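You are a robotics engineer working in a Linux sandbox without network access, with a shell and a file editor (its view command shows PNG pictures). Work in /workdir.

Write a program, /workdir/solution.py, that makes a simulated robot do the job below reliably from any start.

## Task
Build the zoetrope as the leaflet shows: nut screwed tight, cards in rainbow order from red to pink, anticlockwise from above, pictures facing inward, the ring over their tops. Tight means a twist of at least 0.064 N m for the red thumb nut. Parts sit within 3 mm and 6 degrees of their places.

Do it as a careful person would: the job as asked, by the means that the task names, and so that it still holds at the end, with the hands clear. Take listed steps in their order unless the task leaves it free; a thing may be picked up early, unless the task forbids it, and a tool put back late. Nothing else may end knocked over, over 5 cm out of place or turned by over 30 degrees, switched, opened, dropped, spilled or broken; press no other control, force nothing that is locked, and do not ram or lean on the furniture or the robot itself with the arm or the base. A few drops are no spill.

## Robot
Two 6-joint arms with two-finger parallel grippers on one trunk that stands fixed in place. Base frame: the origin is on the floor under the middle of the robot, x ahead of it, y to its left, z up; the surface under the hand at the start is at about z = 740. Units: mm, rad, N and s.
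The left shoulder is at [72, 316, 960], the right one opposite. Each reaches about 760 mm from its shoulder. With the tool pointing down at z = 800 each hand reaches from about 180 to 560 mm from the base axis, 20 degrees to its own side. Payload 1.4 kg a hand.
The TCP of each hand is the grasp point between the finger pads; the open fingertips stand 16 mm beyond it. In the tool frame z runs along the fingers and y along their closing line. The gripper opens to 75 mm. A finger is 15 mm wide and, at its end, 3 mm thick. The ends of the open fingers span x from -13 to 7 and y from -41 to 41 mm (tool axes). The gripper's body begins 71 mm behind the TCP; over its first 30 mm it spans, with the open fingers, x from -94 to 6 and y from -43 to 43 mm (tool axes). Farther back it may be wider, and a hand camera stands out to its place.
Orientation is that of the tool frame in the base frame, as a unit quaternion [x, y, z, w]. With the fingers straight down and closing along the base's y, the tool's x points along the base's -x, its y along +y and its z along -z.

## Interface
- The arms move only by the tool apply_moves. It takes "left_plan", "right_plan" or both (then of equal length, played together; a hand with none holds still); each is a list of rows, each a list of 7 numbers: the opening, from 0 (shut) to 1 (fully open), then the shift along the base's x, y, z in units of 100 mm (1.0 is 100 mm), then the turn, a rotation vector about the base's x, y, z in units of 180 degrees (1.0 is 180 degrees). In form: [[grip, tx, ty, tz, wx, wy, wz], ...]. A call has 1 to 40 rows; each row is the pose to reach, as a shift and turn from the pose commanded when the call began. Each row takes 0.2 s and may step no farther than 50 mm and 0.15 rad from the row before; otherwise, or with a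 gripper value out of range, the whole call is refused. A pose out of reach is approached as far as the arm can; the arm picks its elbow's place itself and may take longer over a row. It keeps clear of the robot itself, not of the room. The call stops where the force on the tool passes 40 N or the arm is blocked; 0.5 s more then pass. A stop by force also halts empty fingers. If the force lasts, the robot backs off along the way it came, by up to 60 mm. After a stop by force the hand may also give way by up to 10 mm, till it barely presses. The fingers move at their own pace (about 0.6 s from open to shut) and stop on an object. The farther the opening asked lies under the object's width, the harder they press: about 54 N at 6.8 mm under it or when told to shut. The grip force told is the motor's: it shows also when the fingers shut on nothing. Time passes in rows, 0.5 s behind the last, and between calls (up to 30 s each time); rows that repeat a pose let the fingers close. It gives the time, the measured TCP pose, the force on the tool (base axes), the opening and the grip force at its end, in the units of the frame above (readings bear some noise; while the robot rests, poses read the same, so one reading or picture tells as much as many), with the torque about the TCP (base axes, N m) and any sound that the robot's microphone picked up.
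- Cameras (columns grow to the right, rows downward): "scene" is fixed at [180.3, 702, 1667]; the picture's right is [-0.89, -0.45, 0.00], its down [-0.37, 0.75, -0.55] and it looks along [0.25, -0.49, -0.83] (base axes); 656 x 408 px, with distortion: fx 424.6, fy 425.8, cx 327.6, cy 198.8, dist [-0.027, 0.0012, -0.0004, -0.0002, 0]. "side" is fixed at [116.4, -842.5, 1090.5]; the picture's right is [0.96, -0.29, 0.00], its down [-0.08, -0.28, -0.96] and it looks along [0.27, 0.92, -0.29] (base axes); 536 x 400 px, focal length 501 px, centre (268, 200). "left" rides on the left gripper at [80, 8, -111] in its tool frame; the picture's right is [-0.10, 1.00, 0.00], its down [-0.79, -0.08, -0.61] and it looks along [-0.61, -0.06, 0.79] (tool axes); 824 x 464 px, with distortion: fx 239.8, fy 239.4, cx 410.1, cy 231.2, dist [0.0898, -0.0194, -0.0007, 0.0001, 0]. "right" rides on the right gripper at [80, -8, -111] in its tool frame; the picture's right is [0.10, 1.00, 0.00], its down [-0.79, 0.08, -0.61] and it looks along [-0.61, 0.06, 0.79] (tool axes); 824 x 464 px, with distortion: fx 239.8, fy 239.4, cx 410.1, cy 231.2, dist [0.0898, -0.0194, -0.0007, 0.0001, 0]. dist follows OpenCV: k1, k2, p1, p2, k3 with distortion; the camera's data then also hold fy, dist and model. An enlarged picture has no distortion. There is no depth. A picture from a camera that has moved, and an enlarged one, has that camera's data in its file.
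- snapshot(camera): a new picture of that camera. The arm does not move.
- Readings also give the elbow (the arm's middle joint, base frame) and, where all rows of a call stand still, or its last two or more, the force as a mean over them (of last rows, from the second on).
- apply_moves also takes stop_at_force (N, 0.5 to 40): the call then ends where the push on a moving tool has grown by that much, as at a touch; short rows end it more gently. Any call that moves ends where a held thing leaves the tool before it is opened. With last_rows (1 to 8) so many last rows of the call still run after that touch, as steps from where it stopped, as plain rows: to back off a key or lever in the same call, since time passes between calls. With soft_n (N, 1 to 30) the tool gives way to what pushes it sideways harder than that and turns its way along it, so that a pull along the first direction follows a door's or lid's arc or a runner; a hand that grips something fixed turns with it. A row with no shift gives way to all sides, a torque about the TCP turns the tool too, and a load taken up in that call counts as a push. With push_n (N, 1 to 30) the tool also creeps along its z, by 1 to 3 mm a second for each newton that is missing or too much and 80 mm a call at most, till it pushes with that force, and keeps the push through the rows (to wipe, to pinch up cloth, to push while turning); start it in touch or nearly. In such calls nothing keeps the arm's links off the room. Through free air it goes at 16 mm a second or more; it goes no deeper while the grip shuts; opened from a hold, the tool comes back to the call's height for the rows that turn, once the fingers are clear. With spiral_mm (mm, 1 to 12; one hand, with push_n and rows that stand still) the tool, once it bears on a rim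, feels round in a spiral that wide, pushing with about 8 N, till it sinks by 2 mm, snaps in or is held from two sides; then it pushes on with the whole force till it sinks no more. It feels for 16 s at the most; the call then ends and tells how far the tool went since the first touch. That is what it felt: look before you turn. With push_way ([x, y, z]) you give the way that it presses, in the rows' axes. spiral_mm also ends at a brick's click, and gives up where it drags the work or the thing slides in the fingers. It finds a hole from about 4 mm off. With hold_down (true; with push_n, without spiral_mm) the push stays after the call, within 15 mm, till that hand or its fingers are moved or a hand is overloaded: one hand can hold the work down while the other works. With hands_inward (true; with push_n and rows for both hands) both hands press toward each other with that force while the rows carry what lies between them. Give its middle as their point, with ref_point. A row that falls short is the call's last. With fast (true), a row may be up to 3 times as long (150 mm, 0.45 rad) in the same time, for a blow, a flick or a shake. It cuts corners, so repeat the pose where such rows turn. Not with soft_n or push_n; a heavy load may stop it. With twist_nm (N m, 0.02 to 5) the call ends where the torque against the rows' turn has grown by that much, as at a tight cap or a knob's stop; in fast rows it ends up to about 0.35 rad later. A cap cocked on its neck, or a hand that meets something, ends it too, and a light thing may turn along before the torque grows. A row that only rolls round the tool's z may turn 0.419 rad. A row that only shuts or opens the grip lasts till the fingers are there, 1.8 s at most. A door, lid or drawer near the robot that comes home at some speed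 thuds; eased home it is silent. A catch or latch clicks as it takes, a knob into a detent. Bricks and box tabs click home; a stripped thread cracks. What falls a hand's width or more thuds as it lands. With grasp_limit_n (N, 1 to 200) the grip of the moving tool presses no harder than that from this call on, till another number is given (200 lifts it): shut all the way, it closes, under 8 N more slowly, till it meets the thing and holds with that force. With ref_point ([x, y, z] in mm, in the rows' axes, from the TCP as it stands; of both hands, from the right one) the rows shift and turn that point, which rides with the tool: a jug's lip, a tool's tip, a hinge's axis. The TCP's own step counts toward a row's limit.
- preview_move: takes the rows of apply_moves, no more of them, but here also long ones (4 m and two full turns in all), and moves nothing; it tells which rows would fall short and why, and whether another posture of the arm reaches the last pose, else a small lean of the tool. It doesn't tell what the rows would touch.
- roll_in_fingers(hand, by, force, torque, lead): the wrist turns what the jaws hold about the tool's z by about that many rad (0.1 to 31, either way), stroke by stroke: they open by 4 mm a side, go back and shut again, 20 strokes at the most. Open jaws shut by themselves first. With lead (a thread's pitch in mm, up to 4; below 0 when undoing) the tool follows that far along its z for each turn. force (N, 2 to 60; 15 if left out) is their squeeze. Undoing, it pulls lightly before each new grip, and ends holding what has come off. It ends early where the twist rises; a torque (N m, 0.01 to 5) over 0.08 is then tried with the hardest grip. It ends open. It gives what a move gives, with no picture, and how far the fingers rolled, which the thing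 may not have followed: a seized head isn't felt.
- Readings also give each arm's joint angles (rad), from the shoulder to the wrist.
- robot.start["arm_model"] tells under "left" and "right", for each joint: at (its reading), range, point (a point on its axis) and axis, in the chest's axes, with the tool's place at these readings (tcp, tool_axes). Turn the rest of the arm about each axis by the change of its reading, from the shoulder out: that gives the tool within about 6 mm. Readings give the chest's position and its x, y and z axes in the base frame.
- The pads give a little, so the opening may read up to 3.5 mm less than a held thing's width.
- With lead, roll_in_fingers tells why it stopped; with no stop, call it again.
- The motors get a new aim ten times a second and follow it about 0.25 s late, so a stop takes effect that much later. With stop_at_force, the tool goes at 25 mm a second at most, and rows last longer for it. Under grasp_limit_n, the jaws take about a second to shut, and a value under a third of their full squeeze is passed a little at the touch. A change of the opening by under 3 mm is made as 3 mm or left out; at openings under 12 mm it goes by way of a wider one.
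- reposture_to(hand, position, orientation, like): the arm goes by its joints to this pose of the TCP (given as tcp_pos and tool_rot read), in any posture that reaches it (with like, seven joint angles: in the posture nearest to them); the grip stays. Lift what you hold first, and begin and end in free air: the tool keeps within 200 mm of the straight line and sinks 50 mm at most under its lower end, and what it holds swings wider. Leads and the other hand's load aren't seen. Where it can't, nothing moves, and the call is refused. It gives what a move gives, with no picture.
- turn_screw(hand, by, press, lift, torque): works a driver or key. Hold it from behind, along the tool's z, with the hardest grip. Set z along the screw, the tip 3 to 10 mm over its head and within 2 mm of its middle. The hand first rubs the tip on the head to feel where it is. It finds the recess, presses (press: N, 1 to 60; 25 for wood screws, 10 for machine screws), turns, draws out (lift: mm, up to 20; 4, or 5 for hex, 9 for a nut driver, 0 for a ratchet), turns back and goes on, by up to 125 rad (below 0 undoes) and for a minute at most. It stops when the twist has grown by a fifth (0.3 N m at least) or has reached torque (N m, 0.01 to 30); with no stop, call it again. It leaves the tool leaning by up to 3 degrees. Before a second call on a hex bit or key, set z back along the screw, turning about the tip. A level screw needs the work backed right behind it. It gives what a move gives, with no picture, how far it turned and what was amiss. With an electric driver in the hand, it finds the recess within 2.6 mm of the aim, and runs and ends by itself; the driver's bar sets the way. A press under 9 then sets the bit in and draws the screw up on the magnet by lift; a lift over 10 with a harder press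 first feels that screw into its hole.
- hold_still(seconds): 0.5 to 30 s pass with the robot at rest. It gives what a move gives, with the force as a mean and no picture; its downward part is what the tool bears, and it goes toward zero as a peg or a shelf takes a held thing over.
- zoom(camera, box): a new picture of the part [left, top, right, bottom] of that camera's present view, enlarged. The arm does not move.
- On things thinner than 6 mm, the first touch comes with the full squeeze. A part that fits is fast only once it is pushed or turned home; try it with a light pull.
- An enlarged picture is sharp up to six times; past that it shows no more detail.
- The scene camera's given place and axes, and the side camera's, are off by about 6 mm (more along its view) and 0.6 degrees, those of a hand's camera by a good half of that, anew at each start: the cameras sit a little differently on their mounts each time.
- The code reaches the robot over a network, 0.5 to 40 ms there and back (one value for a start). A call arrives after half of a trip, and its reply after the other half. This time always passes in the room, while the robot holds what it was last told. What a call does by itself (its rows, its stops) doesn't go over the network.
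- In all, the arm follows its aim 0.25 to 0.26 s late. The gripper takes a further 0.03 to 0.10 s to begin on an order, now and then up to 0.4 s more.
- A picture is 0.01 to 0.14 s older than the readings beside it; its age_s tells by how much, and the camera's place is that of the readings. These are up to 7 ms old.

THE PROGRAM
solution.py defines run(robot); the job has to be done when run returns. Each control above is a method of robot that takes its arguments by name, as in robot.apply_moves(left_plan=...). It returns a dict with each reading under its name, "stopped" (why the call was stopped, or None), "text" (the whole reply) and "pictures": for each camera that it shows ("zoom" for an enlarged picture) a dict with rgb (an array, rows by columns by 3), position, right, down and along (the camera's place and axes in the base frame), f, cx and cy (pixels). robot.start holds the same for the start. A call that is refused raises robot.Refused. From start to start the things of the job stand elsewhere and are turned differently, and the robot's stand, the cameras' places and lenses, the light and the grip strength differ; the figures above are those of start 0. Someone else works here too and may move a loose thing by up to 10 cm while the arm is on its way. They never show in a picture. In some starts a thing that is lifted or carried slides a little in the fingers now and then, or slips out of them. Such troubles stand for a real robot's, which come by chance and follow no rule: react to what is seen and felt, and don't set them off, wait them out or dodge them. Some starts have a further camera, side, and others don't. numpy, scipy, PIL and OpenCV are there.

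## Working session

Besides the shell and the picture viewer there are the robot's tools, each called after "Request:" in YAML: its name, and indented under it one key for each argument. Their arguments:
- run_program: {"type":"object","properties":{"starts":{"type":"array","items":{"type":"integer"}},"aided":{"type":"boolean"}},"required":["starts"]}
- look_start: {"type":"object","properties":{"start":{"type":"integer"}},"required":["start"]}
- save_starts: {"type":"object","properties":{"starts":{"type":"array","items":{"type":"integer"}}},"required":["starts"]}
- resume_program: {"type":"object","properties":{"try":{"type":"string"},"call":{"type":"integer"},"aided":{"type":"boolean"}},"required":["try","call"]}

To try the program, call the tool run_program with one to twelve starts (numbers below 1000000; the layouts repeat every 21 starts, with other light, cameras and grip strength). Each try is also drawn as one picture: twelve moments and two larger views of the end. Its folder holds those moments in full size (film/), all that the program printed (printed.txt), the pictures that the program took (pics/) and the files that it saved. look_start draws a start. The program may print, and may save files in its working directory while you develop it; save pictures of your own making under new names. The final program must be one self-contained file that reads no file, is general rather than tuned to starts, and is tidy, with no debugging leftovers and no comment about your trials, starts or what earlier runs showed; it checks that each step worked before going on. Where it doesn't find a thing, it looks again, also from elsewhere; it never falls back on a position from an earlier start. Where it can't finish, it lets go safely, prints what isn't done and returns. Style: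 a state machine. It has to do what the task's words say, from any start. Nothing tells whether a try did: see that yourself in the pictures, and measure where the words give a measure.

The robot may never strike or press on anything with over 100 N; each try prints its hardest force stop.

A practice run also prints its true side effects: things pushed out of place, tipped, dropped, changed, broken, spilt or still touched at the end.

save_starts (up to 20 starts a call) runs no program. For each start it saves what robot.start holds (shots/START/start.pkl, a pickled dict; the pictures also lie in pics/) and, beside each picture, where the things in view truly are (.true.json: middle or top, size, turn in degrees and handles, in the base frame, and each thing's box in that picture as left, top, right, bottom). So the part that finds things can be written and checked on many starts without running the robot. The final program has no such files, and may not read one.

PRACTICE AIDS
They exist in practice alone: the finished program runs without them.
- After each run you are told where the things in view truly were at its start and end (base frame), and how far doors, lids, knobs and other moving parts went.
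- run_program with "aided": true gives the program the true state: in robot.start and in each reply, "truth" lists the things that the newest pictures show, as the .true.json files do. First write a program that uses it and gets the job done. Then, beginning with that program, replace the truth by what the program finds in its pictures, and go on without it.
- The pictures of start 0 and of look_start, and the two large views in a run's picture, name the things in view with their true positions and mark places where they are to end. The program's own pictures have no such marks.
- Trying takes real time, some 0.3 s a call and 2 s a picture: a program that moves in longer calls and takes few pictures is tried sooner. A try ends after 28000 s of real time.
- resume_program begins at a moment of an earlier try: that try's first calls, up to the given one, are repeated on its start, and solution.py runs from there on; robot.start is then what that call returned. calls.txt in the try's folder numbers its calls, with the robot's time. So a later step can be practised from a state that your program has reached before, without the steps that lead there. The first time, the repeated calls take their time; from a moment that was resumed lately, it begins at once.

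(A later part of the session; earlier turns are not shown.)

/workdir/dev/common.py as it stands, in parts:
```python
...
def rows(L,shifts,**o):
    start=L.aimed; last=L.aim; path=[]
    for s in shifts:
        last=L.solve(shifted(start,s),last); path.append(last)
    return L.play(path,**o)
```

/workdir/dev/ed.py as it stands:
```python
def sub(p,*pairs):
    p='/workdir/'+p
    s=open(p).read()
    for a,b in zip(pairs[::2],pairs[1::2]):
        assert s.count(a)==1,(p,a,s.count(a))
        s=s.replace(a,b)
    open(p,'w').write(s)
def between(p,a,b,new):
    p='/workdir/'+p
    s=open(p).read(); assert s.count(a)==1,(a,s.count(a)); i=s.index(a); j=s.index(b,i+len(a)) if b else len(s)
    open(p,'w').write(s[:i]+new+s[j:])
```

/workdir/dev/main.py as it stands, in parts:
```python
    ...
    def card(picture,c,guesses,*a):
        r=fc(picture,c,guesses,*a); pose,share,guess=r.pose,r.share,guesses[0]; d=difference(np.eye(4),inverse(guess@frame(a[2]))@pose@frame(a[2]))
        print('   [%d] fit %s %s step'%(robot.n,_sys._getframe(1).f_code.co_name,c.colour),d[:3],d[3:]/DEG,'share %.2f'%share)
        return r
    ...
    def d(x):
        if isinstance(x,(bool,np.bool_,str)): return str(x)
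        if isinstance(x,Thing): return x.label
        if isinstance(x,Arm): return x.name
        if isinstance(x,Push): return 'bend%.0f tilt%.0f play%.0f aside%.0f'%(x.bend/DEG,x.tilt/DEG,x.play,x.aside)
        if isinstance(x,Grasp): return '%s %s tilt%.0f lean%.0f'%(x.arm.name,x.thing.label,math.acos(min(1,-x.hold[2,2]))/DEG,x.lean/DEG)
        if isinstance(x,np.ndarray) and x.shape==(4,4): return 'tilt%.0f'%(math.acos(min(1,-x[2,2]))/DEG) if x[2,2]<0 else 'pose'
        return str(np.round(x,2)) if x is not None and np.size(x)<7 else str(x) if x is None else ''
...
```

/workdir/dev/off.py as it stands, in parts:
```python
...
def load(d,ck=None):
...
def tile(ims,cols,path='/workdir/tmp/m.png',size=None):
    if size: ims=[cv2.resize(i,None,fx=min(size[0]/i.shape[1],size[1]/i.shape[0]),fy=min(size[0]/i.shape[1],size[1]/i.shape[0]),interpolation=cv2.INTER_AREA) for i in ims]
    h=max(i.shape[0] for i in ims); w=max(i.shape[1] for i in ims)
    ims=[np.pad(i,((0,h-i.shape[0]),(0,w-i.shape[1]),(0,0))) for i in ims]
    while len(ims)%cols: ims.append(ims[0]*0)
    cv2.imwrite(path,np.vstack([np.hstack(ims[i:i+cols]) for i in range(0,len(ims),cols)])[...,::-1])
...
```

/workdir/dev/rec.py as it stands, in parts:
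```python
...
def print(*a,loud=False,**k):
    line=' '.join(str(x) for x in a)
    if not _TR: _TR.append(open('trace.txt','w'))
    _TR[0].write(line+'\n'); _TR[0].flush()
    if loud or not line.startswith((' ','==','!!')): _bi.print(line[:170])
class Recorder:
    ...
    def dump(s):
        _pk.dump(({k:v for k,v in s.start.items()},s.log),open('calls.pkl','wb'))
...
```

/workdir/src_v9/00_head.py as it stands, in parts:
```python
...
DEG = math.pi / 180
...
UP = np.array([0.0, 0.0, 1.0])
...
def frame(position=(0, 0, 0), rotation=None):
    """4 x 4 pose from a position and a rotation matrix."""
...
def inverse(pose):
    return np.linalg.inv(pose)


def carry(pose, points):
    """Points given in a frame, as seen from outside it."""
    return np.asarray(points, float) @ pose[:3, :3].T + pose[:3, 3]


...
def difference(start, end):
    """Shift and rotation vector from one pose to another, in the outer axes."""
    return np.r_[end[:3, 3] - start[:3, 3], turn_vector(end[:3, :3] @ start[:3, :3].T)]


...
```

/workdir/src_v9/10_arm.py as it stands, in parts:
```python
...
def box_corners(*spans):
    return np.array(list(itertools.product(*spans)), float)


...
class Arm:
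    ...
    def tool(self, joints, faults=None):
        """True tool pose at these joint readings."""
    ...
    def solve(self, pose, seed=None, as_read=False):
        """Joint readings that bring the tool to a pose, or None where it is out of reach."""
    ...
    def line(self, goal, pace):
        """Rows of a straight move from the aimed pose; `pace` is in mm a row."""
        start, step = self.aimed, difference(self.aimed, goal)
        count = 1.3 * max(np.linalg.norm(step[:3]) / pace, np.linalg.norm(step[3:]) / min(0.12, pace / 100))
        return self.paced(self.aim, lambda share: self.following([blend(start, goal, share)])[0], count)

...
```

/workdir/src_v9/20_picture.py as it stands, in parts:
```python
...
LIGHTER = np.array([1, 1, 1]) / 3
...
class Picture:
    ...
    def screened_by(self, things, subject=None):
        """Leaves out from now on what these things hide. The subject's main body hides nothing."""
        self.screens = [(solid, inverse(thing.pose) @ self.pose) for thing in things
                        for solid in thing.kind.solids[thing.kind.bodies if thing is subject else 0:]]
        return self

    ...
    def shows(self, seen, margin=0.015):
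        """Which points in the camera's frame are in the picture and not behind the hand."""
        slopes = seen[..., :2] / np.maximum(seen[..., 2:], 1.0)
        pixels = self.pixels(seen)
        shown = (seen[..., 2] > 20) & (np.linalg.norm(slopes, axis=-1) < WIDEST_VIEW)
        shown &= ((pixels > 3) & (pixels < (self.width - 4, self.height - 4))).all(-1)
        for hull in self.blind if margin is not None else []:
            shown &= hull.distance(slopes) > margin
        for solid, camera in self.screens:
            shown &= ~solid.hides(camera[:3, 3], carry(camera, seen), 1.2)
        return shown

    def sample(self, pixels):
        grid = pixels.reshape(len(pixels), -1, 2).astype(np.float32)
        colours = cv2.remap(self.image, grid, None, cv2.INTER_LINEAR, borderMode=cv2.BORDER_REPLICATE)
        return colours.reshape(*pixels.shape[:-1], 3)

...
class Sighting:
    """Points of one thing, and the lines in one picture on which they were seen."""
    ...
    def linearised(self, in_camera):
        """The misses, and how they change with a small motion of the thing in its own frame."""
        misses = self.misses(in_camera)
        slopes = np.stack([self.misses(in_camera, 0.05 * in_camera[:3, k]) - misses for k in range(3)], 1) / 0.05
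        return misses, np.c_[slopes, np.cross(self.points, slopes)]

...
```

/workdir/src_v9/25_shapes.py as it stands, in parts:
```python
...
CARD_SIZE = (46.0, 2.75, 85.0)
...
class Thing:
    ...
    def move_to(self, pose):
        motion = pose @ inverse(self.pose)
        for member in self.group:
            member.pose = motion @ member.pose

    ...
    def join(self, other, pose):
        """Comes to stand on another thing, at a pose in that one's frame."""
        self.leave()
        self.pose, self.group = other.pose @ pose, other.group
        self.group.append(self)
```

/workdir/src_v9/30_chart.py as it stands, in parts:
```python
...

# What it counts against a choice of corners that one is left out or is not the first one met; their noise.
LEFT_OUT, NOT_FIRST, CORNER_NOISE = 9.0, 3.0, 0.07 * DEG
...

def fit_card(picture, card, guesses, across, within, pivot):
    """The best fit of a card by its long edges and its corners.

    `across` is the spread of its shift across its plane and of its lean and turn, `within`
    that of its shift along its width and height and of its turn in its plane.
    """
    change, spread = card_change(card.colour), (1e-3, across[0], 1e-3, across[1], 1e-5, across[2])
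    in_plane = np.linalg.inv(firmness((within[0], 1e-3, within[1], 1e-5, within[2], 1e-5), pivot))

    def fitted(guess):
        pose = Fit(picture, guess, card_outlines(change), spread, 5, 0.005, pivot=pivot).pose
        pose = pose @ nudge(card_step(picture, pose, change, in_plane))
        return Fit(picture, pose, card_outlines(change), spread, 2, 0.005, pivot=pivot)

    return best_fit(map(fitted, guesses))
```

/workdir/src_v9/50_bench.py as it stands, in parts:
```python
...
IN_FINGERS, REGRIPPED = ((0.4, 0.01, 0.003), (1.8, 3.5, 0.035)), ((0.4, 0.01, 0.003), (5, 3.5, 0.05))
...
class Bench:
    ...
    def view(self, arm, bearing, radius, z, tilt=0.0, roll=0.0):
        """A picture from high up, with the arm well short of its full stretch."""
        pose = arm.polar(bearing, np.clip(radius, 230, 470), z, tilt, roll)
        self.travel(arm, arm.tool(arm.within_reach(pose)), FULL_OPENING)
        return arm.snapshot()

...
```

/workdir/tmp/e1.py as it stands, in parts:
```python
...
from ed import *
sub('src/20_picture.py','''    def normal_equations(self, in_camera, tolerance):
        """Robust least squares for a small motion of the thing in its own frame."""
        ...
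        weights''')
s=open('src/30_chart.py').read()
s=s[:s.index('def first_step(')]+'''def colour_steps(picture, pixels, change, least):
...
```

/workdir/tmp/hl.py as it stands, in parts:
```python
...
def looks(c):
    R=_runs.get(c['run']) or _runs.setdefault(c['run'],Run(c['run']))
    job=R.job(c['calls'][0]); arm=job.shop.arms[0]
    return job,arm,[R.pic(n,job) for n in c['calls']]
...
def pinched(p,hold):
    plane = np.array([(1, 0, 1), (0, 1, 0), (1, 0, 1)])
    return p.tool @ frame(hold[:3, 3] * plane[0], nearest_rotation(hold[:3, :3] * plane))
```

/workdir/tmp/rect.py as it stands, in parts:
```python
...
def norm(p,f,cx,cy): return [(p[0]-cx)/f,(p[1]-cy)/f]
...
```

```bash
cd /workdir && cat > tmp/p2.py <<'E'
import sys; sys.path.insert(0,'dev')
from ed import *
between('src/30_chart.py','# What it counts against a choice of corners','def fit_card(','''CORNER_NOISE = 0.07 * DEG
# Either a card is where it was last seen, or it has slid: the share of its spread, and what counts against that.
STAYED_OR_SLID = ((0.1, 0.0), (1.0, 3.0))


def colour_steps(picture, pixels, change, least, width):
    """The sharp changes of colour in a strip along pixels half a pixel apart, and what speaks for each as its first edge."""
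    across = (pixels[-1] - pixels[0])[::-1] * (1, -1) / math.dist(pixels[-1], pixels[0])
    strip = picture.sample(pixels[:, None] + np.outer(range(-width, width + 1, 2), across))
    profiles = np.log((strip[:, :-2] + strip[:, 1:-1] + strip[:, 2:]) / 3 + 25)
    sharp = (profiles[10:-6] - profiles[6:-10]) / 2 - (profiles[16:] - profiles[:-16]) / 8
    strength = np.sqrt(np.clip(sharp @ change, 0, None) * np.linalg.norm(sharp, axis=-1)).max(1)
    distances, passed = np.abs(np.arange(len(strength))[:, None] - np.arange(len(strength))), 0.0
    tops = np.flatnonzero((strength >= (strength * (distances < 8)).max(1)) & (strength > least))
    for top in sorted(tops[np.argsort(-strength[tops])[:4]]):
        weight = np.clip(strength - 0.6 * strength[top], 0, None) * (distances[top] < 4)
        merit = min(20.0, 11 * math.log(strength[top] / least))
        yield weight @ pixels[8:-8] / weight.sum(), merit - passed
        passed += max(0.0, merit - 7)


def card_corners(picture, in_camera, change):
    """Where the narrow side of a card may begin, may bend into the top, and the top may end: misses, slopes and merits."""
    side, half, top = math.copysign(1, inverse(in_camera)[0, 3]), CARD_SIZE[0] / 2, CARD_SIZE[2]
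    runs = [([(half, 50), (half, 0), (half, -34)], change, 0.016, 4),
            ([(half, top - 22), (half, top), (half - 14, top)], LIGHTER, 0.011, 2),
            ([(16 - half, top), (-half, top), (-18 - half, top)], change, 0.018, 6)]
    for run, *edge in runs:
        points = np.array([(side * x, 0, z) for x, z in run])
        start, corner, end = picture.pixels(carry(in_camera, points))
        pixels = np.vstack([np.linspace(a, b, max(12, int(2 * math.dist(a, b))), endpoint=False)
                            for a, b in ((start, corner), (corner, end))])
        steps = colour_steps(picture, pixels, *edge) if picture.shows(carry(in_camera, points[1:2]), None)[0] else []
        yield [(*Sighting(picture, points[1:2], target[None], (end - start)[None] / math.dist(start, end))
                .linearised(in_camera), merit) for target, merit in steps]


def card_step(picture, pose, change, covariance):
    """The card's small motion in its plane, by the likeliest choice of corners. Any corner may be left out."""
    noise = (CORNER_NOISE * picture.focal[0]) ** 2 * np.eye(3)
    options = [[(0.0, np.zeros(6), 0.0), *corner] for corner in card_corners(picture, inverse(picture.pose) @ pose, change)]

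    def judged(choice, share, doubt):
        misses, jacobian, merits = (np.vstack(part) for part in zip(*choice))
        spread = share ** 2 * jacobian @ covariance @ jacobian.T + noise
        pulls = np.linalg.solve(spread, misses)
        cost = doubt - merits.sum() + math.log(np.linalg.det(spread)) + 10 * math.log(1 + (misses * pulls).sum() / 9)
        return cost, -share ** 2 * covariance @ jacobian.T @ pulls[:, 0]

    return min((judged(choice, *case) for choice in itertools.product(*options) for case in STAYED_OR_SLID),
               key=lambda verdict: verdict[0])[1]


''')
sub('src/20_picture.py','''        """Which points in the camera's frame are in the picture and not behind the hand."""''',
'''        """Which points in the camera's frame are in clear view. With no margin, all but those well behind a thing."""''',
'carry(camera, seen), 1.2)','carry(camera, seen), -0.8 if margin is None else 1.2)')
E
python3 tmp/p2.py; grep -n "shows(.*None\|margin=None\|, None)" src/*.py | head; cat > tmp/h18.py <<'E'
import sys; sys.path.insert(0,'/workdir/tmp')
from hl import *
old=pickle.load(open('/workdir/tmp/held_old.pkl','rb')); P=frame(71*UP)
def rel(h0,h): d=difference(np.eye(4),inverse(h0@P)@h@P); return np.array([d[0],d[2],d[4]/DEG])
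res=[]
for i,c in enumerate(old):
    job,arm,ps=looks(c); hold=c['hold0']; card=arm.load; rows=[]
    for n,p in zip(c['calls'],ps):
        card.move_to(p.tool@hold); p.screened_by(job.shop.things,card)
        fit=fit_card(p,card,[pinched(p,hold)],*IN_FINGERS,71*UP); hold=inverse(p.tool)@fit.pose; rows.append(hold)
    N=np.array([rel(c['hold0'],h) for h in rows]); O=np.array([rel(c['hold0'],h) for h in c['holds']]); res.append((c,rows,N,O))
    if np.abs(N-O).max()>0.9 or np.ptp(N,axis=0).max()>0.9 or np.abs(N[:,2]).max()>1.5:
        f=lambda A:' | '.join('%5.1f %5.1f %5.1f'%tuple(a) for a in A)
        print(i,c['run'],c['colour'],c['tilt'],c['calls'][0]); print('   old',f(O)); print('   new',f(N))
pickle.dump(res,open('/workdir/tmp/held_new.pkl','wb'))
A=np.array([r[2][-1] for r in res]); print(np.percentile(A,[0,5,50,95,100],axis=0))
E
python3 tmp/h18.py
```

```text
src/30_chart.py:158:    strength = np.sqrt(np.clip(sharp @ change, 0, None) * np.linalg.norm(sharp, axis=-1)).max(1)
src/30_chart.py:162:        weight = np.clip(strength - 0.6 * strength[top], 0, None) * (distances[top] < 4)
src/30_chart.py:179:        steps = colour_steps(picture, pixels, *edge) if picture.shows(carry(in_camera, points[1:2]), None)[0] else []
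src/50_bench.py:33:        return next((arm for arm in self.arms if arm.load in thing.group), None)
src/55_hands.py:155:                     if self.setting(grasp.arm, grasp.thing, grasp.hold, place, lift, obstacles) is not None), None)
src/60_job.py:534:        push = next(shop.pushes(arm, rack.pose, self.homes[rack], shop.obstacles([rack]), PUSH_STARTS), None)
src/60_job.py:606:                                          shop.obstacles(shop.stack)), None)
3 048_start42 yellow 0 418
   old  -1.2  -0.6   0.1 |  -1.2  -0.7   0.1 |  -1.1  -0.5  -0.0 |  -1.1  -0.5  -0.1
   new  -0.4   0.4   0.2 |  -0.6   0.4   0.2 |  -0.6   0.2   0.1 |  -0.7   0.1   0.1
6 048_start42 red 0 516
   old  -0.9  -1.5  -0.2 |  -0.9  -1.5  -0.4 |  -1.1  -1.6  -0.5 |  -1.0  -1.6  -0.4
   new  -0.1  -0.2  -0.0 |  -0.2  -0.4  -0.1 |  -0.4  -0.5  -0.2 |  -0.4  -0.6  -0.3
8 048_start50 blue 0 352
   old  -0.7  -4.3  -1.1 |  -2.6  -7.6  -3.7 |   0.7 -14.4  -2.6 |  -0.0  -0.1   0.7 |  -1.5  -1.9   0.3 |  -0.6  -3.0   0.1 |  -0.6  -2.8   0.2 |  -3.1  -0.5  -1.5 |  -3.9  -8.9  -4.5 |  -0.4  -3.3   0.3 |   1.7  -4.8   1.7 |  -0.6  -2.8   0.0
   new  -0.2  -0.2   0.3 |  -0.3  -0.2   0.3 |  -0.3  -0.1   0.4 |  -0.4  -0.3   0.4 |  -1.5  -1.9   0.3 |  -1.3  -2.0   0.1 |  -1.2  -2.1  -0.0 |  -1.1  -2.0  -0.1 |  -1.1  -2.2  -0.1 |  -1.1  -2.2  -0.1 |  -1.1  -2.2  -0.1 |  -1.0  -2.2  -0.1
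11 048_start50 yellow 0 483
   old  -4.5  -1.8  -0.1 |  -7.9  -5.5   2.0 |  -7.9  -5.5   1.9 |  -7.9  -5.5   2.0 |  -7.9  -5.5   2.0
   new  -3.1  -0.6   0.9 |  -3.1  -0.6   0.8 |  -3.1  -0.6   0.8 |  -3.1  -0.6   0.9 |  -3.1  -0.7   0.8
12 048_start50 purple 0 517
   old   0.9  -0.6   0.0 |   1.1  -0.7  -0.1 |   1.1  -0.8   0.0
   new   0.3   0.3  -0.1 |   0.5   0.2  -0.1 |   0.5   0.1  -0.1
13 048_start50 pink 0 548
   old   0.9  -1.5  -0.4 |   1.0  -1.6  -0.5 |   1.0  -1.6  -0.5
   new   0.2  -0.3  -0.3 |   0.3  -0.5  -0.5 |   0.3  -0.7  -0.4
14 048_start50 red 0 577
   old   0.7  -2.1  -0.1 |   0.7  -2.2  -0.1 |   0.7  -2.2  -0.1
   new  -0.1  -0.8  -0.2 |  -0.0  -1.1  -0.2 |   0.0  -1.2  -0.1
16 048_start51 blue 0 356
   old  -1.3  -4.2  -1.7 |  -1.4  -4.0  -1.8 |  -1.4  -4.0  -1.8
   new  -1.3  -4.2  -1.7 |  -1.3  -4.2  -1.8 |  -1.3  -4.1  -1.8
22 048_start51 red 0 566
   old   0.5  -1.3   0.0 |   0.6  -1.4  -0.0 |   0.5  -1.4  -0.1 |   0.6  -1.4  -0.0 |   0.6  -1.4  -0.0
   new  -0.0  -0.4  -0.0 |   0.0  -0.5  -0.1 |   0.1  -0.6  -0.1 |   0.1  -0.7   0.0 |   0.1  -0.8   0.1
31 048_start65 orange 0 654
   old  -0.9  -1.2   0.1 |  -1.0  -1.3  -0.0 |  -1.0  -1.3  -0.0 |  -1.0  -1.3  -0.0 |  -0.9  -1.2  -0.1 |  -0.8  -1.1  -0.1 |  -0.9  -1.1  -0.1
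   new  -0.2  -0.1   0.1 |  -0.3  -0.2   0.1 |  -0.4  -0.4   0.1 |  -0.5  -0.5   0.1 |  -0.5  -0.7   0.0 |  -0.7  -0.7   0.1 |  -0.7  -0.8   0.0
32 048_start80 blue 12 353
   old   1.0  -0.3  -0.1 |   1.2  -0.7  -0.1 |   1.5  -1.0  -0.2 |   1.6  -1.2  -0.1 |   1.4  -0.8  -0.2
   new   0.3   0.4  -0.2 |   0.3   0.5  -0.3 |   0.4   0.5  -0.4 |   0.4   0.5  -0.5 |   0.5   0.2  -0.5
34 048_start80 green 0 417
   old  -1.2  -1.9  -0.2 |  -0.8  -1.5  -0.4
   new  -0.2  -0.3   0.0 |  -0.2  -0.5  -0.2
39 048_start80 orange 0 591
   old   1.5  -3.6   0.1 |   2.0  -7.0   2.5 |   2.0  -6.9   2.5 |   1.6  -4.0   0.1 |   1.6  -3.9  -0.0 |   1.6  -3.7  -0.2
   new   0.0  -1.0  -0.1 |   0.1  -1.5  -0.0 |   0.3  -1.2  -0.2 |   0.3  -1.8  -0.0 |   0.3  -1.6   0.0 |   0.4  -1.9   0.1
42 050_start48 green 0 395
   old  -1.5  -3.2   0.3 |  -1.4  -3.1   0.2 |  -1.2  -2.9   0.1
   new  -0.0  -0.9   0.3 |  -0.2  -1.2   0.4 |  -0.3  -1.5   0.3
44 050_start48 purple 12 457
   old   3.6  -1.3  -0.2 |   4.8  -2.4   0.0 |   4.5  -2.1   0.1 |   4.6  -2.3  -0.1 |   4.7  -2.2  -0.0 |   4.4  -2.0   0.2 |   4.5  -2.2  -0.1
   new   3.6  -1.3  -0.2 |   3.8  -1.4  -0.2 |   3.8  -1.5  -0.2 |   3.9  -1.5  -0.2 |   4.0  -1.6  -0.2 |   4.0  -1.6  -0.1 |   4.0  -1.7  -0.1
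47 050_start48 orange 12 586
   old   1.3   3.0  -1.2 |   1.6   1.3   0.8 |   3.8  -0.3   0.1 |   3.5   0.1  -0.0
   new   1.3   3.0  -1.2 |   1.4   2.2  -0.9 |   1.6   1.9  -0.7 |   1.7   2.2  -0.7
51 050_start49 yellow 12 533
   old   1.7  -0.6  -0.1 |   1.4  -0.4   0.2 |   1.9  -0.8  -0.1 |   1.9  -0.8  -0.1 |   1.6  -0.5   0.1 |   1.4  -0.3   0.2
   new   0.5   0.6  -0.3 |   0.6   0.5  -0.1 |   0.9   0.4  -0.3 |   0.9   0.2  -0.1 |   1.0   0.1  -0.1 |   1.1   0.1   0.0
53 050_start49 pink 0 609
   old   1.0   0.2   0.3 |   1.1   0.0   0.5 |   1.7  -3.5   3.1 |   1.9  -5.3   4.4 |   1.8  -3.9   3.2 |   1.8  -3.9   3.2 |   2.0  -5.8   4.8
   new   0.5   0.7   0.1 |   0.7   0.7   0.2 |   0.8   0.7   0.3 |   0.9   0.5   0.2 |   0.9   0.3   0.1 |   0.9   0.3   0.2 |   1.0   0.2   0.1
57 050_start54 teal 0 455
   old   1.5  -0.7   0.1 |   1.4  -0.6   0.2
   new   0.5   0.5  -0.1 |   0.7   0.5   0.0
59 050_start54 yellow 0 517
   old   0.8  -0.5  -0.1 |   1.0  -0.9  -0.2 |   1.0  -0.9  -0.2
   new   0.3   0.2  -0.1 |   0.4   0.1  -0.3 |   0.5  -0.1  -0.3
61 050_start54 pink 12 576
   old  -1.0  -0.8   0.4 |  -1.4  -1.4   0.2 |  -1.2  -1.2   0.2 |  -1.2  -1.2   0.2 |  -1.2  -1.2   0.2 |  -1.2  -1.2   0.2 |  -1.2  -1.2   0.2
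   new  -0.3   0.0   0.4 |  -0.4  -0.2   0.4 |  -0.5  -0.4   0.4 |  -0.6  -0.5   0.4 |  -0.7  -0.6   0.4 |  -0.7  -0.7   0.3 |  -0.8  -0.7   0.3
62 050_start54 red 0 619
   old  -1.0  -1.4  -0.2 |  -0.9  -1.3  -0.3 |  -0.9  -1.3  -0.3 |  -0.9  -1.3  -0.3
   new  -0.2  -0.1  -0.0 |  -0.3  -0.3  -0.1 |  -0.4  -0.5  -0.2 |  -0.5  -0.6  -0.2
63 050_start54 orange 0 653
   old  -1.7  -1.7   0.1 |  -1.7  -1.6  -0.0 |  -1.7  -1.7  -0.1 |  -1.7  -1.7  -0.1 |  -1.7  -1.7  -0.1 |  -1.7  -1.7  -0.0
   new  -0.5   0.1   0.2 |  -0.7  -0.1   0.2 |  -0.8  -0.4   0.2 |  -1.0  -0.6   0.1 |  -1.1  -0.7   0.1 |  -1.2  -0.9   0.1
65 050_start67 teal 12 358
   old  -1.4  -0.5   0.5 |  -1.3  -0.4   0.4 |  -1.3  -0.4   0.3
   new  -0.4   0.5   0.4 |  -0.5   0.4   0.5 |  -0.6   0.4   0.5
68 050_start67 purple 24 473
   old   0.8   1.1  -0.5 |   0.9   0.1   1.1
   new   0.4   1.3  -0.4 |   0.4   1.4  -0.6
71 050_start67 orange 12 585
   old   1.2  -0.8  -0.3 |   1.2  -0.8  -0.3 |   0.9  -0.5  -0.2 |   0.9  -0.5  -0.2 |   0.9  -0.5  -0.2
   new   0.3   0.2  -0.3 |   0.3   0.1  -0.3 |   0.4   0.0  -0.3 |   0.4  -0.0  -0.3 |   0.5  -0.1  -0.3
74 050_start80 green 24 462
   old   5.2  -4.5   1.0 |   4.5  -3.8   1.0 |   4.7  -3.7   0.7
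   new   0.2   0.1  -0.6 |   0.3   0.1  -0.7 |   0.3   0.2  -0.9
75 050_start95 blue 0 393
   old   0.6  -1.6  -1.5 |   0.7  -1.6  -1.5
   new   0.6  -1.6  -1.5 |   0.6  -1.6  -1.5
78 050_start95 yellow 12 494
   old  -0.1  -0.1  -0.5 |  -2.0  -1.5   0.2 |  -2.0  -1.6   0.3 |  -2.1  -1.6   0.2
   new  -0.1   0.0  -0.1 |  -0.4   0.0   0.3 |  -0.6  -0.2   0.5 |  -0.8  -0.3   0.5
79 050_start95 purple 0 529
   old   1.9  -1.7   0.5 |   2.1  -2.0   0.4 |   2.1  -2.0   0.5
   new   0.5   0.3   0.1 |   0.7   0.1   0.1 |   0.8  -0.2   0.3
80 050_start95 pink 12 560
   old   1.1  -1.2   0.2 |   1.1  -1.3   0.3 |   1.1  -1.2   0.2 |   1.1  -1.3   0.3 |   1.1  -1.3   0.2 |   1.1  -1.3   0.2
   new   0.1  -0.2  -0.0 |   0.3  -0.3  -0.1 |   0.4  -0.4  -0.1 |   0.4  -0.6   0.1 |   0.4  -0.6   0.1 |   0.5  -0.6   0.2
81 050_start95 red 12 601
   old   0.8  -2.8   0.4 |   0.8  -2.8   0.4 |   0.8  -2.9   0.5 |   0.8  -2.8   0.5 |   0.9  -2.8   0.6 |   0.8  -2.8   0.4 |   1.0  -3.0   0.4
   new  -0.2  -1.5   0.1 |  -0.2  -1.8   0.2 |  -0.1  -1.9   0.2 |  -0.0  -2.0   0.3 |   0.1  -2.0   0.3 |   0.1  -2.2   0.3 |   0.3  -2.2   0.2
84 051_start101 teal 0 373
   old   1.3  -1.9  -0.4 |   1.4  -2.0  -0.4 |   1.3  -1.9  -0.3 |   1.1  -1.7  -0.1 |   1.1  -1.7  -0.2 |   1.2  -1.7  -0.2 |   1.1  -1.7  -0.2
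   new   0.3  -0.3  -0.4 |   0.5  -0.6  -0.5 |   0.6  -0.8  -0.5 |   0.6  -1.0  -0.4 |   0.7  -1.1  -0.3 |   0.8  -1.2  -0.3 |   0.8  -1.3  -0.3
85 051_start101 green 24 418
   old  -0.6  -1.4  -0.3 |  -0.3  -1.5  -0.4 |   0.0  -3.1   2.0
   new  -0.3  -1.4  -0.1 |  -0.3  -1.5  -0.3 |  -0.3  -1.6  -0.2
91 051_start116 blue 0 388
   old   1.5  -3.1   1.4 |  -0.3   0.9   0.7 |  -0.4   1.2   0.8 |  -0.3   1.1   0.8 |  -0.3   1.0   0.8
   new  -0.0   0.4   0.5 |  -0.1   0.5   0.6 |  -0.1   0.7   0.8 |  -0.1   0.8   0.8 |  -0.2   0.8   0.8
95 051_start116 purple 0 546
   old   1.5  -1.8   0.5 |   1.4  -1.7   0.7 |   1.4  -1.7   0.8
   new   0.3   0.0   0.1 |   0.5  -0.2   0.3 |   0.6  -0.4   0.5
100 051_start70 teal 0 395
   old   0.6  -2.3   0.2 |   0.7  -2.5   0.3 |   0.5  -2.2   0.4
   new  -0.1  -0.9   0.0 |  -0.1  -1.2   0.0 |  -0.0  -1.3   0.2
102 051_start70 yellow 0 466
   old   0.6  -1.0   0.3 |   0.8  -1.2   0.2 |   0.6  -1.0   0.3
   new   0.1  -0.2   0.1 |   0.2  -0.3   0.1 |   0.2  -0.4   0.2
105 051_start70 red 0 584
   old   0.3  -1.4   0.3 |   0.5  -1.7   0.2 |   0.5  -1.7   0.2 |   0.6  -1.8   0.2 |   0.4  -1.6   0.2
   new  -0.1  -0.6   0.1 |  -0.1  -0.8   0.1 |   0.0  -0.9   0.0 |   0.1  -1.0   0.0 |   0.1  -1.1   0.1
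106 051_start70 orange 12 625
   old   1.9  -3.2   0.2 |   1.9  -3.3   0.3 |   2.0  -3.3   0.3 |   2.0  -3.3   0.3
   new   0.1  -1.1  -0.2 |   0.2  -1.5  -0.2 |   0.4  -1.7  -0.1 |   0.5  -1.8  -0.1
107 051_start86 blue 0 343
   old  -1.6   0.6   0.2 |  -1.6   0.7   0.1 |  -1.5   0.7   0.1 |  -1.6   0.7   0.1 |  -1.6   0.7   0.4 |  -1.7   0.6   0.4
   new  -0.6  -0.7   0.2 |  -0.8  -0.8   0.3 |  -0.8  -0.4   0.3 |  -1.0  -0.7   0.5 |  -1.0  -0.6   0.5 |  -1.0  -0.6   0.6
111 051_start86 purple 24 519
   old   0.2  -1.9  -0.4 |   0.0  -2.0  -0.5 |   0.0  -2.0  -0.5 |   0.4  -4.2   2.7 |   0.7  -6.8   6.9 |  -2.3  -5.8   8.9 |  -2.3  -5.2   7.9
   new  -0.2  -1.6  -0.3 |  -0.2  -1.8  -0.5 |  -0.2  -1.9  -0.4 |  -0.1  -1.9  -0.5 |  -0.1  -1.8  -0.5 |  -0.1  -1.9  -0.6 |  -0.1  -1.9  -0.5
116 051_start88 purple 24 482
   old   2.2  -3.8   0.8 |  -0.3  -1.3  -0.4 |  -0.9  -0.9  -0.6 |  -0.6  -1.1  -0.5
   new  -0.3  -1.3  -0.1 |  -0.3  -1.4  -0.3 |  -0.4  -1.4  -0.3 |  -0.4  -1.3  -0.4
119 051_start88 orange 12 614
   old  -1.9  -1.1  -0.1 |  -1.8  -1.0  -0.3 |  -2.1  -1.2  -0.1 |  -2.1  -1.2  -0.1 |  -1.9  -1.0  -0.2
   new  -0.4   0.4   0.2 |  -0.6   0.3   0.1 |  -0.8   0.1   0.2 |  -1.0   0.0   0.2 |  -1.0  -0.1   0.1
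122 051_start96 green 24 414
   old   1.4  -1.8  -0.5 |   2.0  -2.2  -0.6
   new  -0.1  -0.9  -0.1 |   1.9  -2.1  -0.6
[[-3.09 -4.87 -1.79]
 [-2.72 -2.96 -0.63]
 [-0.19 -0.4   0.02]
 [ 2.17  0.92  0.55]
 [ 4.16  2.19  1.1 ]]
```

```bash
cd /workdir && cat > tmp/h19.py <<'E'
import sys; sys.path.insert(0,'/workdir/tmp')
from hl import *
res=pickle.load(open('/workdir/tmp/held_new.pkl','rb')); ims=[]
for spec in sys.argv[1:]:
    i,sel=spec.split(':'); c,rows,N,O=res[int(i)]; job,arm,ps=looks(c)
    for L in map(int,sel):
        p=ps[L]; im=np.clip(255*(p.image/200)**0.7,0,255).astype(np.uint8); im=cv2.resize(im,None,fx=2.4,fy=2.4,interpolation=cv2.INTER_CUBIC)
        for hold,dx,col in((c['holds'][L],-1,(255,0,255)),(rows[L],1,(255,255,0))):
            px=p.pixels(carry(inverse(p.pose)@p.tool@hold,box_corners((-23,23),(0,),(0,85))))
            for u in px: cv2.line(im,tuple(((u+(dx*8,0)+.5)*2.4).astype(int)),tuple(((u+(dx*25,0)+.5)*2.4).astype(int)),col,1)
        x=int(px[:,0].mean()*2.4); im=im[:,x-100:x+100].copy(); cv2.putText(im,'%s:%d'%(i,L),(5,25),0,0.8,(255,255,255),2); ims.append(im)
tile(ims,len(ims))
E
python3 tmp/h19.py 11:014 47:013 8:02 44:3
```

```text
(no output)
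```

View /workdir/tmp/m.png

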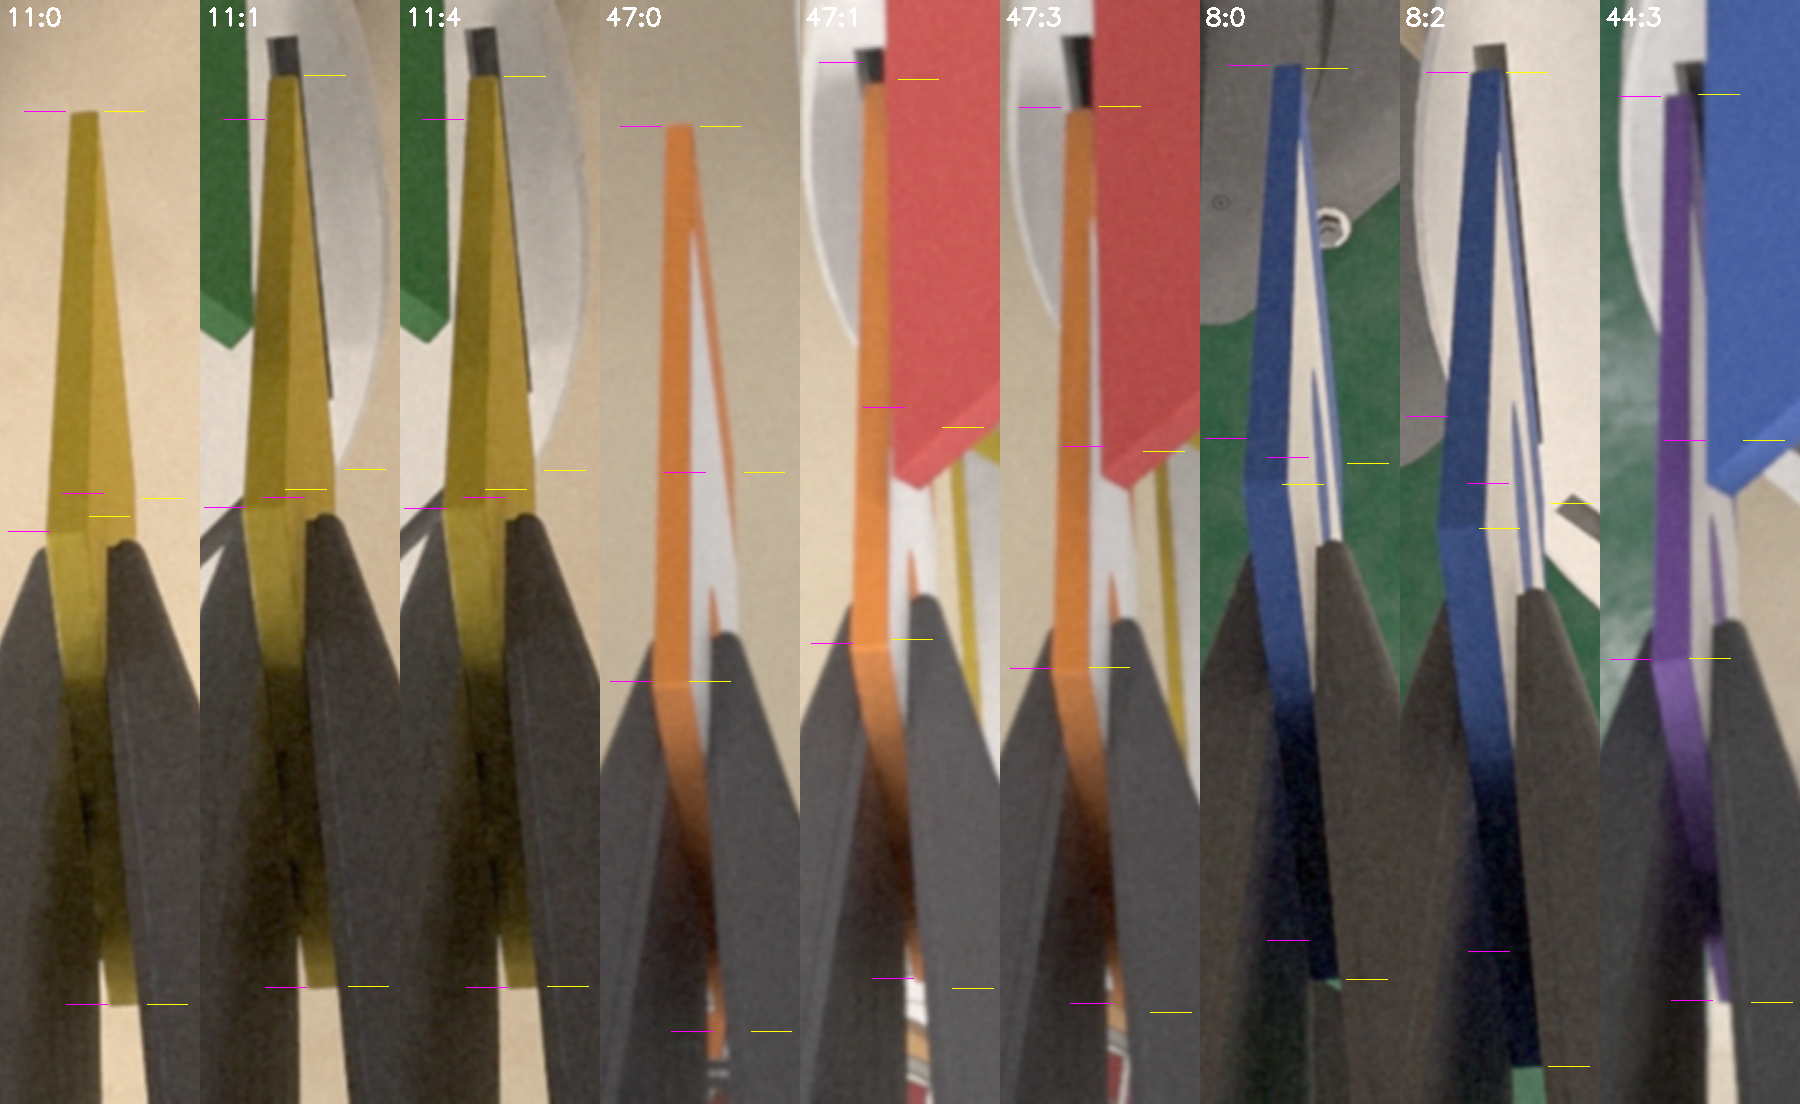

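```bash
cd /workdir && cat > tmp/h20.py <<'E'
import sys; sys.path.insert(0,'/workdir/tmp')
from hl import *
import off
old=pickle.load(open('/workdir/tmp/held_old.pkl','rb')); P=frame(71*UP)
def rel(h0,h): d=difference(np.eye(4),inverse(h0@P)@h@P); return np.array([d[0],d[2],d[4]/DEG])
f=lambda A:' | '.join('%5.1f %5.1f %5.1f'%tuple(a) for a in A[:7])
for i in (8,11,39,42,44,47,53,68,73,74,78,85,91,106,107,111,116):
    c=old[i]; job,arm,ps=looks(c); card=arm.load; print(i,c['colour'],c['tilt'])
    for cases in (((0.1,0),(1,3)),((0.2,0),(1,3)),((0.3,0),(1,3)),((0.2,0),(1,1))):
        off.STAYED_OR_SLID=cases; hold=c['hold0']; rows=[]
        for n,p in list(zip(c['calls'],ps))[:7]:
            card.move_to(p.tool@hold); p.screened_by(job.shop.things,card)
            fit=fit_card(p,card,[pinched(p,hold)],*IN_FINGERS,71*UP); hold=inverse(p.tool)@fit.pose; rows.append(hold)
        print('  ',cases,f([rel(c['hold0'],h) for h in rows]))
E
python3 tmp/h20.py
```

```text
8 blue 0
   ((0.1, 0), (1, 3))  -0.2  -0.2   0.3 |  -0.3  -0.2   0.3 |  -0.3  -0.1   0.4 |  -0.4  -0.3   0.4 |  -1.5  -1.9   0.3 |  -1.3  -2.0   0.1 |  -1.2  -2.1  -0.0
   ((0.2, 0), (1, 3))  -0.2  -0.1   0.4 |  -0.4  -0.1   0.3 |  -0.4   0.0   0.4 |  -0.4  -0.2   0.3 |  -1.3  -2.0   0.4 |  -1.0  -2.4   0.0 |  -1.0  -2.4  -0.0
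   ((0.3, 0), (1, 3))  -0.3  -0.0   0.5 |  -0.5   0.0   0.3 |  -0.4   0.1   0.4 |  -0.5  -0.1   0.3 |  -1.4  -1.9   0.4 |  -0.9  -2.6   0.0 |  -0.7  -2.6   0.1
   ((0.2, 0), (1, 1))  -0.2  -0.1   0.4 |  -0.4  -0.1   0.3 |  -0.4   0.0   0.4 |  -0.4  -0.2   0.3 |  -1.3  -2.0   0.4 |  -1.0  -2.4   0.0 |  -1.0  -2.4  -0.0
11 yellow 0
   ((0.1, 0), (1, 3))  -3.1  -0.6   0.9 |  -3.1  -0.6   0.8 |  -3.1  -0.6   0.8 |  -3.1  -0.6   0.9 |  -3.1  -0.7   0.8
   ((0.2, 0), (1, 3))  -3.1  -0.6   0.9 |  -3.1  -0.6   0.8 |  -2.7  -0.6   1.1 |  -2.8  -0.4   1.2 |  -2.7  -0.3   1.0
   ((0.3, 0), (1, 3))  -3.1  -0.6   0.9 |  -3.1  -0.6   0.8 |  -2.6  -0.4   1.2 |  -2.6  -0.3   1.3 |  -2.0   0.1   1.6
   ((0.2, 0), (1, 1))  -3.1  -0.6   0.9 |  -3.1  -0.6   0.8 |  -2.7  -0.6   1.1 |  -2.8  -0.4   1.2 |  -2.7  -0.3   1.0
39 orange 0
   ((0.1, 0), (1, 3))   0.0  -1.0  -0.1 |   0.1  -1.5  -0.0 |   0.3  -1.2  -0.2 |   0.3  -1.8  -0.0 |   0.3  -1.6   0.0 |   0.4  -1.9   0.1
   ((0.2, 0), (1, 3))   0.4  -1.9  -0.1 |   0.7  -2.5   0.2 |   0.9  -2.3  -0.2 |   0.9  -2.9   0.2 |   0.9  -2.8   0.3 |   0.9  -2.9   0.3
   ((0.3, 0), (1, 3))   0.8  -2.5  -0.1 |   1.0  -3.1   0.3 |   1.2  -3.0  -0.1 |   1.1  -3.3   0.3 |   1.1  -3.3   0.3 |   1.0  -3.0   0.3
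   ((0.2, 0), (1, 1))   1.5  -3.6   0.1 |   1.3  -3.6   0.3 |   1.4  -3.5  -0.0 |   1.3  -3.6   0.3 |   1.3  -3.6   0.4 |   1.2  -3.3   0.3
42 green 0
   ((0.1, 0), (1, 3))  -0.0  -0.9   0.3 |  -0.2  -1.2   0.4 |  -0.3  -1.5   0.3
   ((0.2, 0), (1, 3))  -0.4  -1.6   0.4 |  -0.7  -2.1   0.3 |  -0.9  -2.4   0.2
   ((0.3, 0), (1, 3))  -0.8  -2.1   0.4 |  -1.1  -2.7   0.3 |  -1.1  -2.8   0.1
   ((0.2, 0), (1, 1))  -0.4  -1.6   0.4 |  -0.7  -2.1   0.3 |  -0.9  -2.4   0.2
44 purple 12
   ((0.1, 0), (1, 3))   3.6  -1.3  -0.2 |   3.8  -1.4  -0.2 |   3.8  -1.5  -0.2 |   3.9  -1.5  -0.2 |   4.0  -1.6  -0.2 |   4.0  -1.6  -0.1 |   4.0  -1.7  -0.1
   ((0.2, 0), (1, 3))   3.6  -1.3  -0.2 |   4.0  -1.6  -0.2 |   4.1  -1.8  -0.1 |   4.3  -1.9  -0.2 |   4.4  -2.0  -0.1 |   4.4  -2.0   0.1 |   4.4  -2.1  -0.0
   ((0.3, 0), (1, 3))   3.6  -1.3  -0.2 |   4.2  -1.8  -0.1 |   4.3  -2.0  -0.0 |   4.5  -2.1  -0.1 |   4.6  -2.2  -0.1 |   4.5  -2.1   0.2 |   4.5  -2.2  -0.0
   ((0.2, 0), (1, 1))   3.6  -1.3  -0.2 |   4.0  -1.6  -0.2 |   4.1  -1.8  -0.1 |   4.3  -1.9  -0.2 |   4.4  -2.0  -0.1 |   4.4  -2.0   0.1 |   4.4  -2.1  -0.0
47 orange 12
   ((0.1, 0), (1, 3))   1.3   3.0  -1.2 |   1.4   2.2  -0.9 |   1.6   1.9  -0.7 |   1.7   2.2  -0.7
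   ((0.2, 0), (1, 3))   1.3   3.0  -1.2 |   1.9   1.6  -0.6 |   2.5   1.0  -0.3 |   2.7   0.8  -0.2
   ((0.3, 0), (1, 3))   1.3   3.0  -1.2 |   2.4   1.1  -0.4 |   3.1   0.4  -0.1 |   3.3   0.3  -0.1
   ((0.2, 0), (1, 1))   1.3   3.0  -1.2 |   3.6  -0.1  -0.1 |   3.7  -0.2   0.1 |   3.7  -0.1   0.0
53 pink 0
   ((0.1, 0), (1, 3))   0.5   0.7   0.1 |   0.7   0.7   0.2 |   0.8   0.7   0.3 |   0.9   0.5   0.2 |   0.9   0.3   0.1 |   0.9   0.3   0.2 |   1.0   0.2   0.1
   ((0.2, 0), (1, 3))   0.7   0.6   0.2 |   0.9   0.3   0.3 |   1.1   0.2   0.4 |   1.2  -0.1   0.2 |   1.2  -0.1   0.1 |   1.1  -0.0   0.3 |   1.2  -0.1   0.2
   ((0.3, 0), (1, 3))   0.8   0.5   0.2 |   1.1   0.1   0.4 |   1.2   0.0   0.4 |   1.3  -0.2   0.2 |   1.3  -0.2   0.1 |   1.1  -0.0   0.3 |   1.2  -0.1   0.2
   ((0.2, 0), (1, 1))   0.7   0.6   0.2 |   0.9   0.3   0.3 |   1.1   0.2   0.4 |   1.2  -0.1   0.2 |   1.2  -0.1   0.1 |   1.1  -0.0   0.3 |   1.2  -0.1   0.2
68 purple 24
   ((0.1, 0), (1, 3))   0.4   1.3  -0.4 |   0.4   1.4  -0.6
   ((0.2, 0), (1, 3))   0.5   1.3  -0.5 |   0.4   1.5  -0.7
   ((0.3, 0), (1, 3))   0.6   1.2  -0.5 |   0.4   1.5  -0.7
   ((0.2, 0), (1, 1))   0.5   1.3  -0.5 |   0.4   1.5  -0.7
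73 teal 0
   ((0.1, 0), (1, 3))  -1.4  -1.4   0.3 |  -1.3  -1.6   0.2 |  -1.3  -1.7   0.1 |  -1.3  -1.7   0.1
   ((0.2, 0), (1, 3))  -1.1  -1.7   0.3 |  -1.1  -2.0   0.2 |  -1.0  -2.1   0.1 |  -1.1  -2.0   0.1
   ((0.3, 0), (1, 3))  -1.2  -1.6   0.3 |  -1.1  -2.0   0.2 |  -1.0  -2.1   0.1 |  -1.2  -2.0   0.1
   ((0.2, 0), (1, 1))  -1.4  -1.4   0.3 |  -1.2  -1.7   0.1 |  -1.1  -1.9   0.1 |  -1.2  -2.0   0.1
74 green 24
   ((0.1, 0), (1, 3))   0.2   0.1  -0.6 |   0.3   0.1  -0.7 |   0.3   0.2  -0.9
   ((0.2, 0), (1, 3))   0.3   0.1  -0.9 |   0.3   0.1  -0.8 |   0.4   0.2  -0.9
   ((0.3, 0), (1, 3))   0.3   0.1  -1.0 |   0.3   0.1  -0.8 |   0.4   0.2  -1.0
   ((0.2, 0), (1, 1))   0.3   0.1  -0.9 |   0.3   0.1  -0.8 |   0.4   0.2  -0.9
78 yellow 12
   ((0.1, 0), (1, 3))  -0.1   0.0  -0.1 |  -0.4   0.0   0.3 |  -0.6  -0.2   0.5 |  -0.8  -0.3   0.5
   ((0.2, 0), (1, 3))  -0.9  -0.4   0.6 |  -1.2  -0.8   0.5 |  -1.5  -1.0   0.4 |  -1.7  -1.2   0.3
   ((0.3, 0), (1, 3))  -1.3  -0.8   0.6 |  -1.7  -1.2   0.4 |  -1.9  -1.4   0.3 |  -2.0  -1.5   0.3
   ((0.2, 0), (1, 1))  -0.9  -0.4   0.6 |  -1.2  -0.8   0.5 |  -1.5  -1.0   0.4 |  -1.7  -1.2   0.3
85 green 24
   ((0.1, 0), (1, 3))  -0.3  -1.4  -0.1 |  -0.3  -1.5  -0.3 |  -0.3  -1.6  -0.2
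   ((0.2, 0), (1, 3))  -0.4  -1.5  -0.2 |  -0.3  -1.5  -0.4 |  -0.4  -1.6  -0.2
   ((0.3, 0), (1, 3))  -0.5  -1.5  -0.2 |  -0.3  -1.5  -0.4 |  -0.4  -1.5  -0.2
   ((0.2, 0), (1, 1))  -0.4  -1.5  -0.2 |  -0.3  -1.5  -0.4 |  -0.4  -1.6  -0.2
91 blue 0
   ((0.1, 0), (1, 3))  -0.0   0.4   0.5 |  -0.1   0.5   0.6 |  -0.1   0.7   0.8 |  -0.1   0.8   0.8 |  -0.2   0.8   0.8
   ((0.2, 0), (1, 3))  -0.1   0.7   0.8 |  -0.2   0.8   0.7 |  -0.3   1.0   0.8 |  -0.3   1.0   0.8 |  -0.3   1.0   0.8
   ((0.3, 0), (1, 3))  -0.2   0.9   0.8 |  -0.3   0.9   0.7 |  -0.3   1.1   0.8 |  -0.3   1.1   0.8 |  -0.3   1.1   0.8
   ((0.2, 0), (1, 1))  -0.1   0.7   0.8 |  -0.2   0.8   0.7 |  -0.3   1.0   0.8 |  -0.3   1.0   0.8 |  -0.3   1.0   0.8
106 orange 12
   ((0.1, 0), (1, 3))   0.1  -1.1  -0.2 |   0.2  -1.5  -0.2 |   0.4  -1.7  -0.1 |   0.5  -1.8  -0.1
   ((0.2, 0), (1, 3))   0.5  -1.7  -0.2 |   0.9  -2.2   0.0 |   1.2  -2.6   0.1 |   1.4  -2.8   0.2
   ((0.3, 0), (1, 3))   1.0  -2.2  -0.1 |   1.4  -2.7   0.2 |   1.7  -3.0   0.2 |   1.8  -3.1   0.3
   ((0.2, 0), (1, 1))   1.9  -3.2   0.2 |   1.9  -3.2   0.3 |   1.9  -3.2   0.3 |   1.9  -3.2   0.3
107 blue 0
   ((0.1, 0), (1, 3))  -0.6  -0.7   0.2 |  -0.8  -0.8   0.3 |  -0.8  -0.4   0.3 |  -1.0  -0.7   0.5 |  -1.0  -0.6   0.5 |  -1.0  -0.6   0.6
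   ((0.2, 0), (1, 3))  -1.0  -0.3   0.3 |  -1.0  -0.5   0.3 |  -1.2   0.1   0.2 |  -1.6   0.7   0.4 |  -1.4   0.1   0.4 |  -1.3  -0.2   0.5
   ((0.3, 0), (1, 3))  -1.2   0.1   0.2 |  -1.1  -0.4   0.3 |  -1.3   0.4   0.2 |  -1.8   0.9   0.4 |  -1.4  -0.0   0.5 |  -1.2  -0.4   0.6
   ((0.2, 0), (1, 1))  -1.0  -0.3   0.3 |  -1.0  -0.5   0.3 |  -1.2   0.1   0.2 |  -1.6   0.7   0.4 |  -1.4   0.1   0.4 |  -1.3  -0.2   0.5
111 purple 24
   ((0.1, 0), (1, 3))  -0.2  -1.6  -0.3 |  -0.2  -1.8  -0.5 |  -0.2  -1.9  -0.4 |  -0.1  -1.9  -0.5 |  -0.1  -1.8  -0.5 |  -0.1  -1.9  -0.6 |  -0.1  -1.9  -0.5
   ((0.2, 0), (1, 3))  -0.1  -1.7  -0.4 |  -0.1  -1.9  -0.5 |  -0.2  -1.9  -0.4 |  -0.1  -1.9  -0.5 |   0.0  -1.9  -0.5 |   0.0  -1.9  -0.5 |  -0.0  -1.9  -0.4
   ((0.3, 0), (1, 3))  -0.0  -1.8  -0.5 |  -0.0  -2.0  -0.5 |  -0.2  -1.9  -0.4 |  -0.1  -1.9  -0.5 |   0.1  -2.0  -0.5 |   0.0  -1.9  -0.5 |  -0.0  -1.9  -0.4
   ((0.2, 0), (1, 1))  -0.1  -1.7  -0.4 |  -0.1  -1.9  -0.5 |  -0.2  -1.9  -0.4 |  -0.1  -1.9  -0.5 |   0.0  -1.9  -0.5 |   0.0  -1.9  -0.5 |  -0.0  -1.9  -0.4
116 purple 24
   ((0.1, 0), (1, 3))  -0.3  -1.3  -0.1 |  -0.3  -1.4  -0.3 |  -0.4  -1.4  -0.3 |  -0.4  -1.3  -0.4
   ((0.2, 0), (1, 3))  -0.4  -1.3  -0.2 |  -0.4  -1.3  -0.4 |  -0.6  -1.2  -0.4 |  -0.6  -1.1  -0.5
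   ((0.3, 0), (1, 3))  -0.5  -1.3  -0.3 |  -0.5  -1.2  -0.4 |  -0.7  -1.1  -0.5 |  -0.7  -1.1  -0.5
   ((0.2, 0), (1, 1))  -0.4  -1.3  -0.2 |  -0.4  -1.3  -0.4 |  -0.6  -1.2  -0.4 |  -0.6  -1.1  -0.5
```

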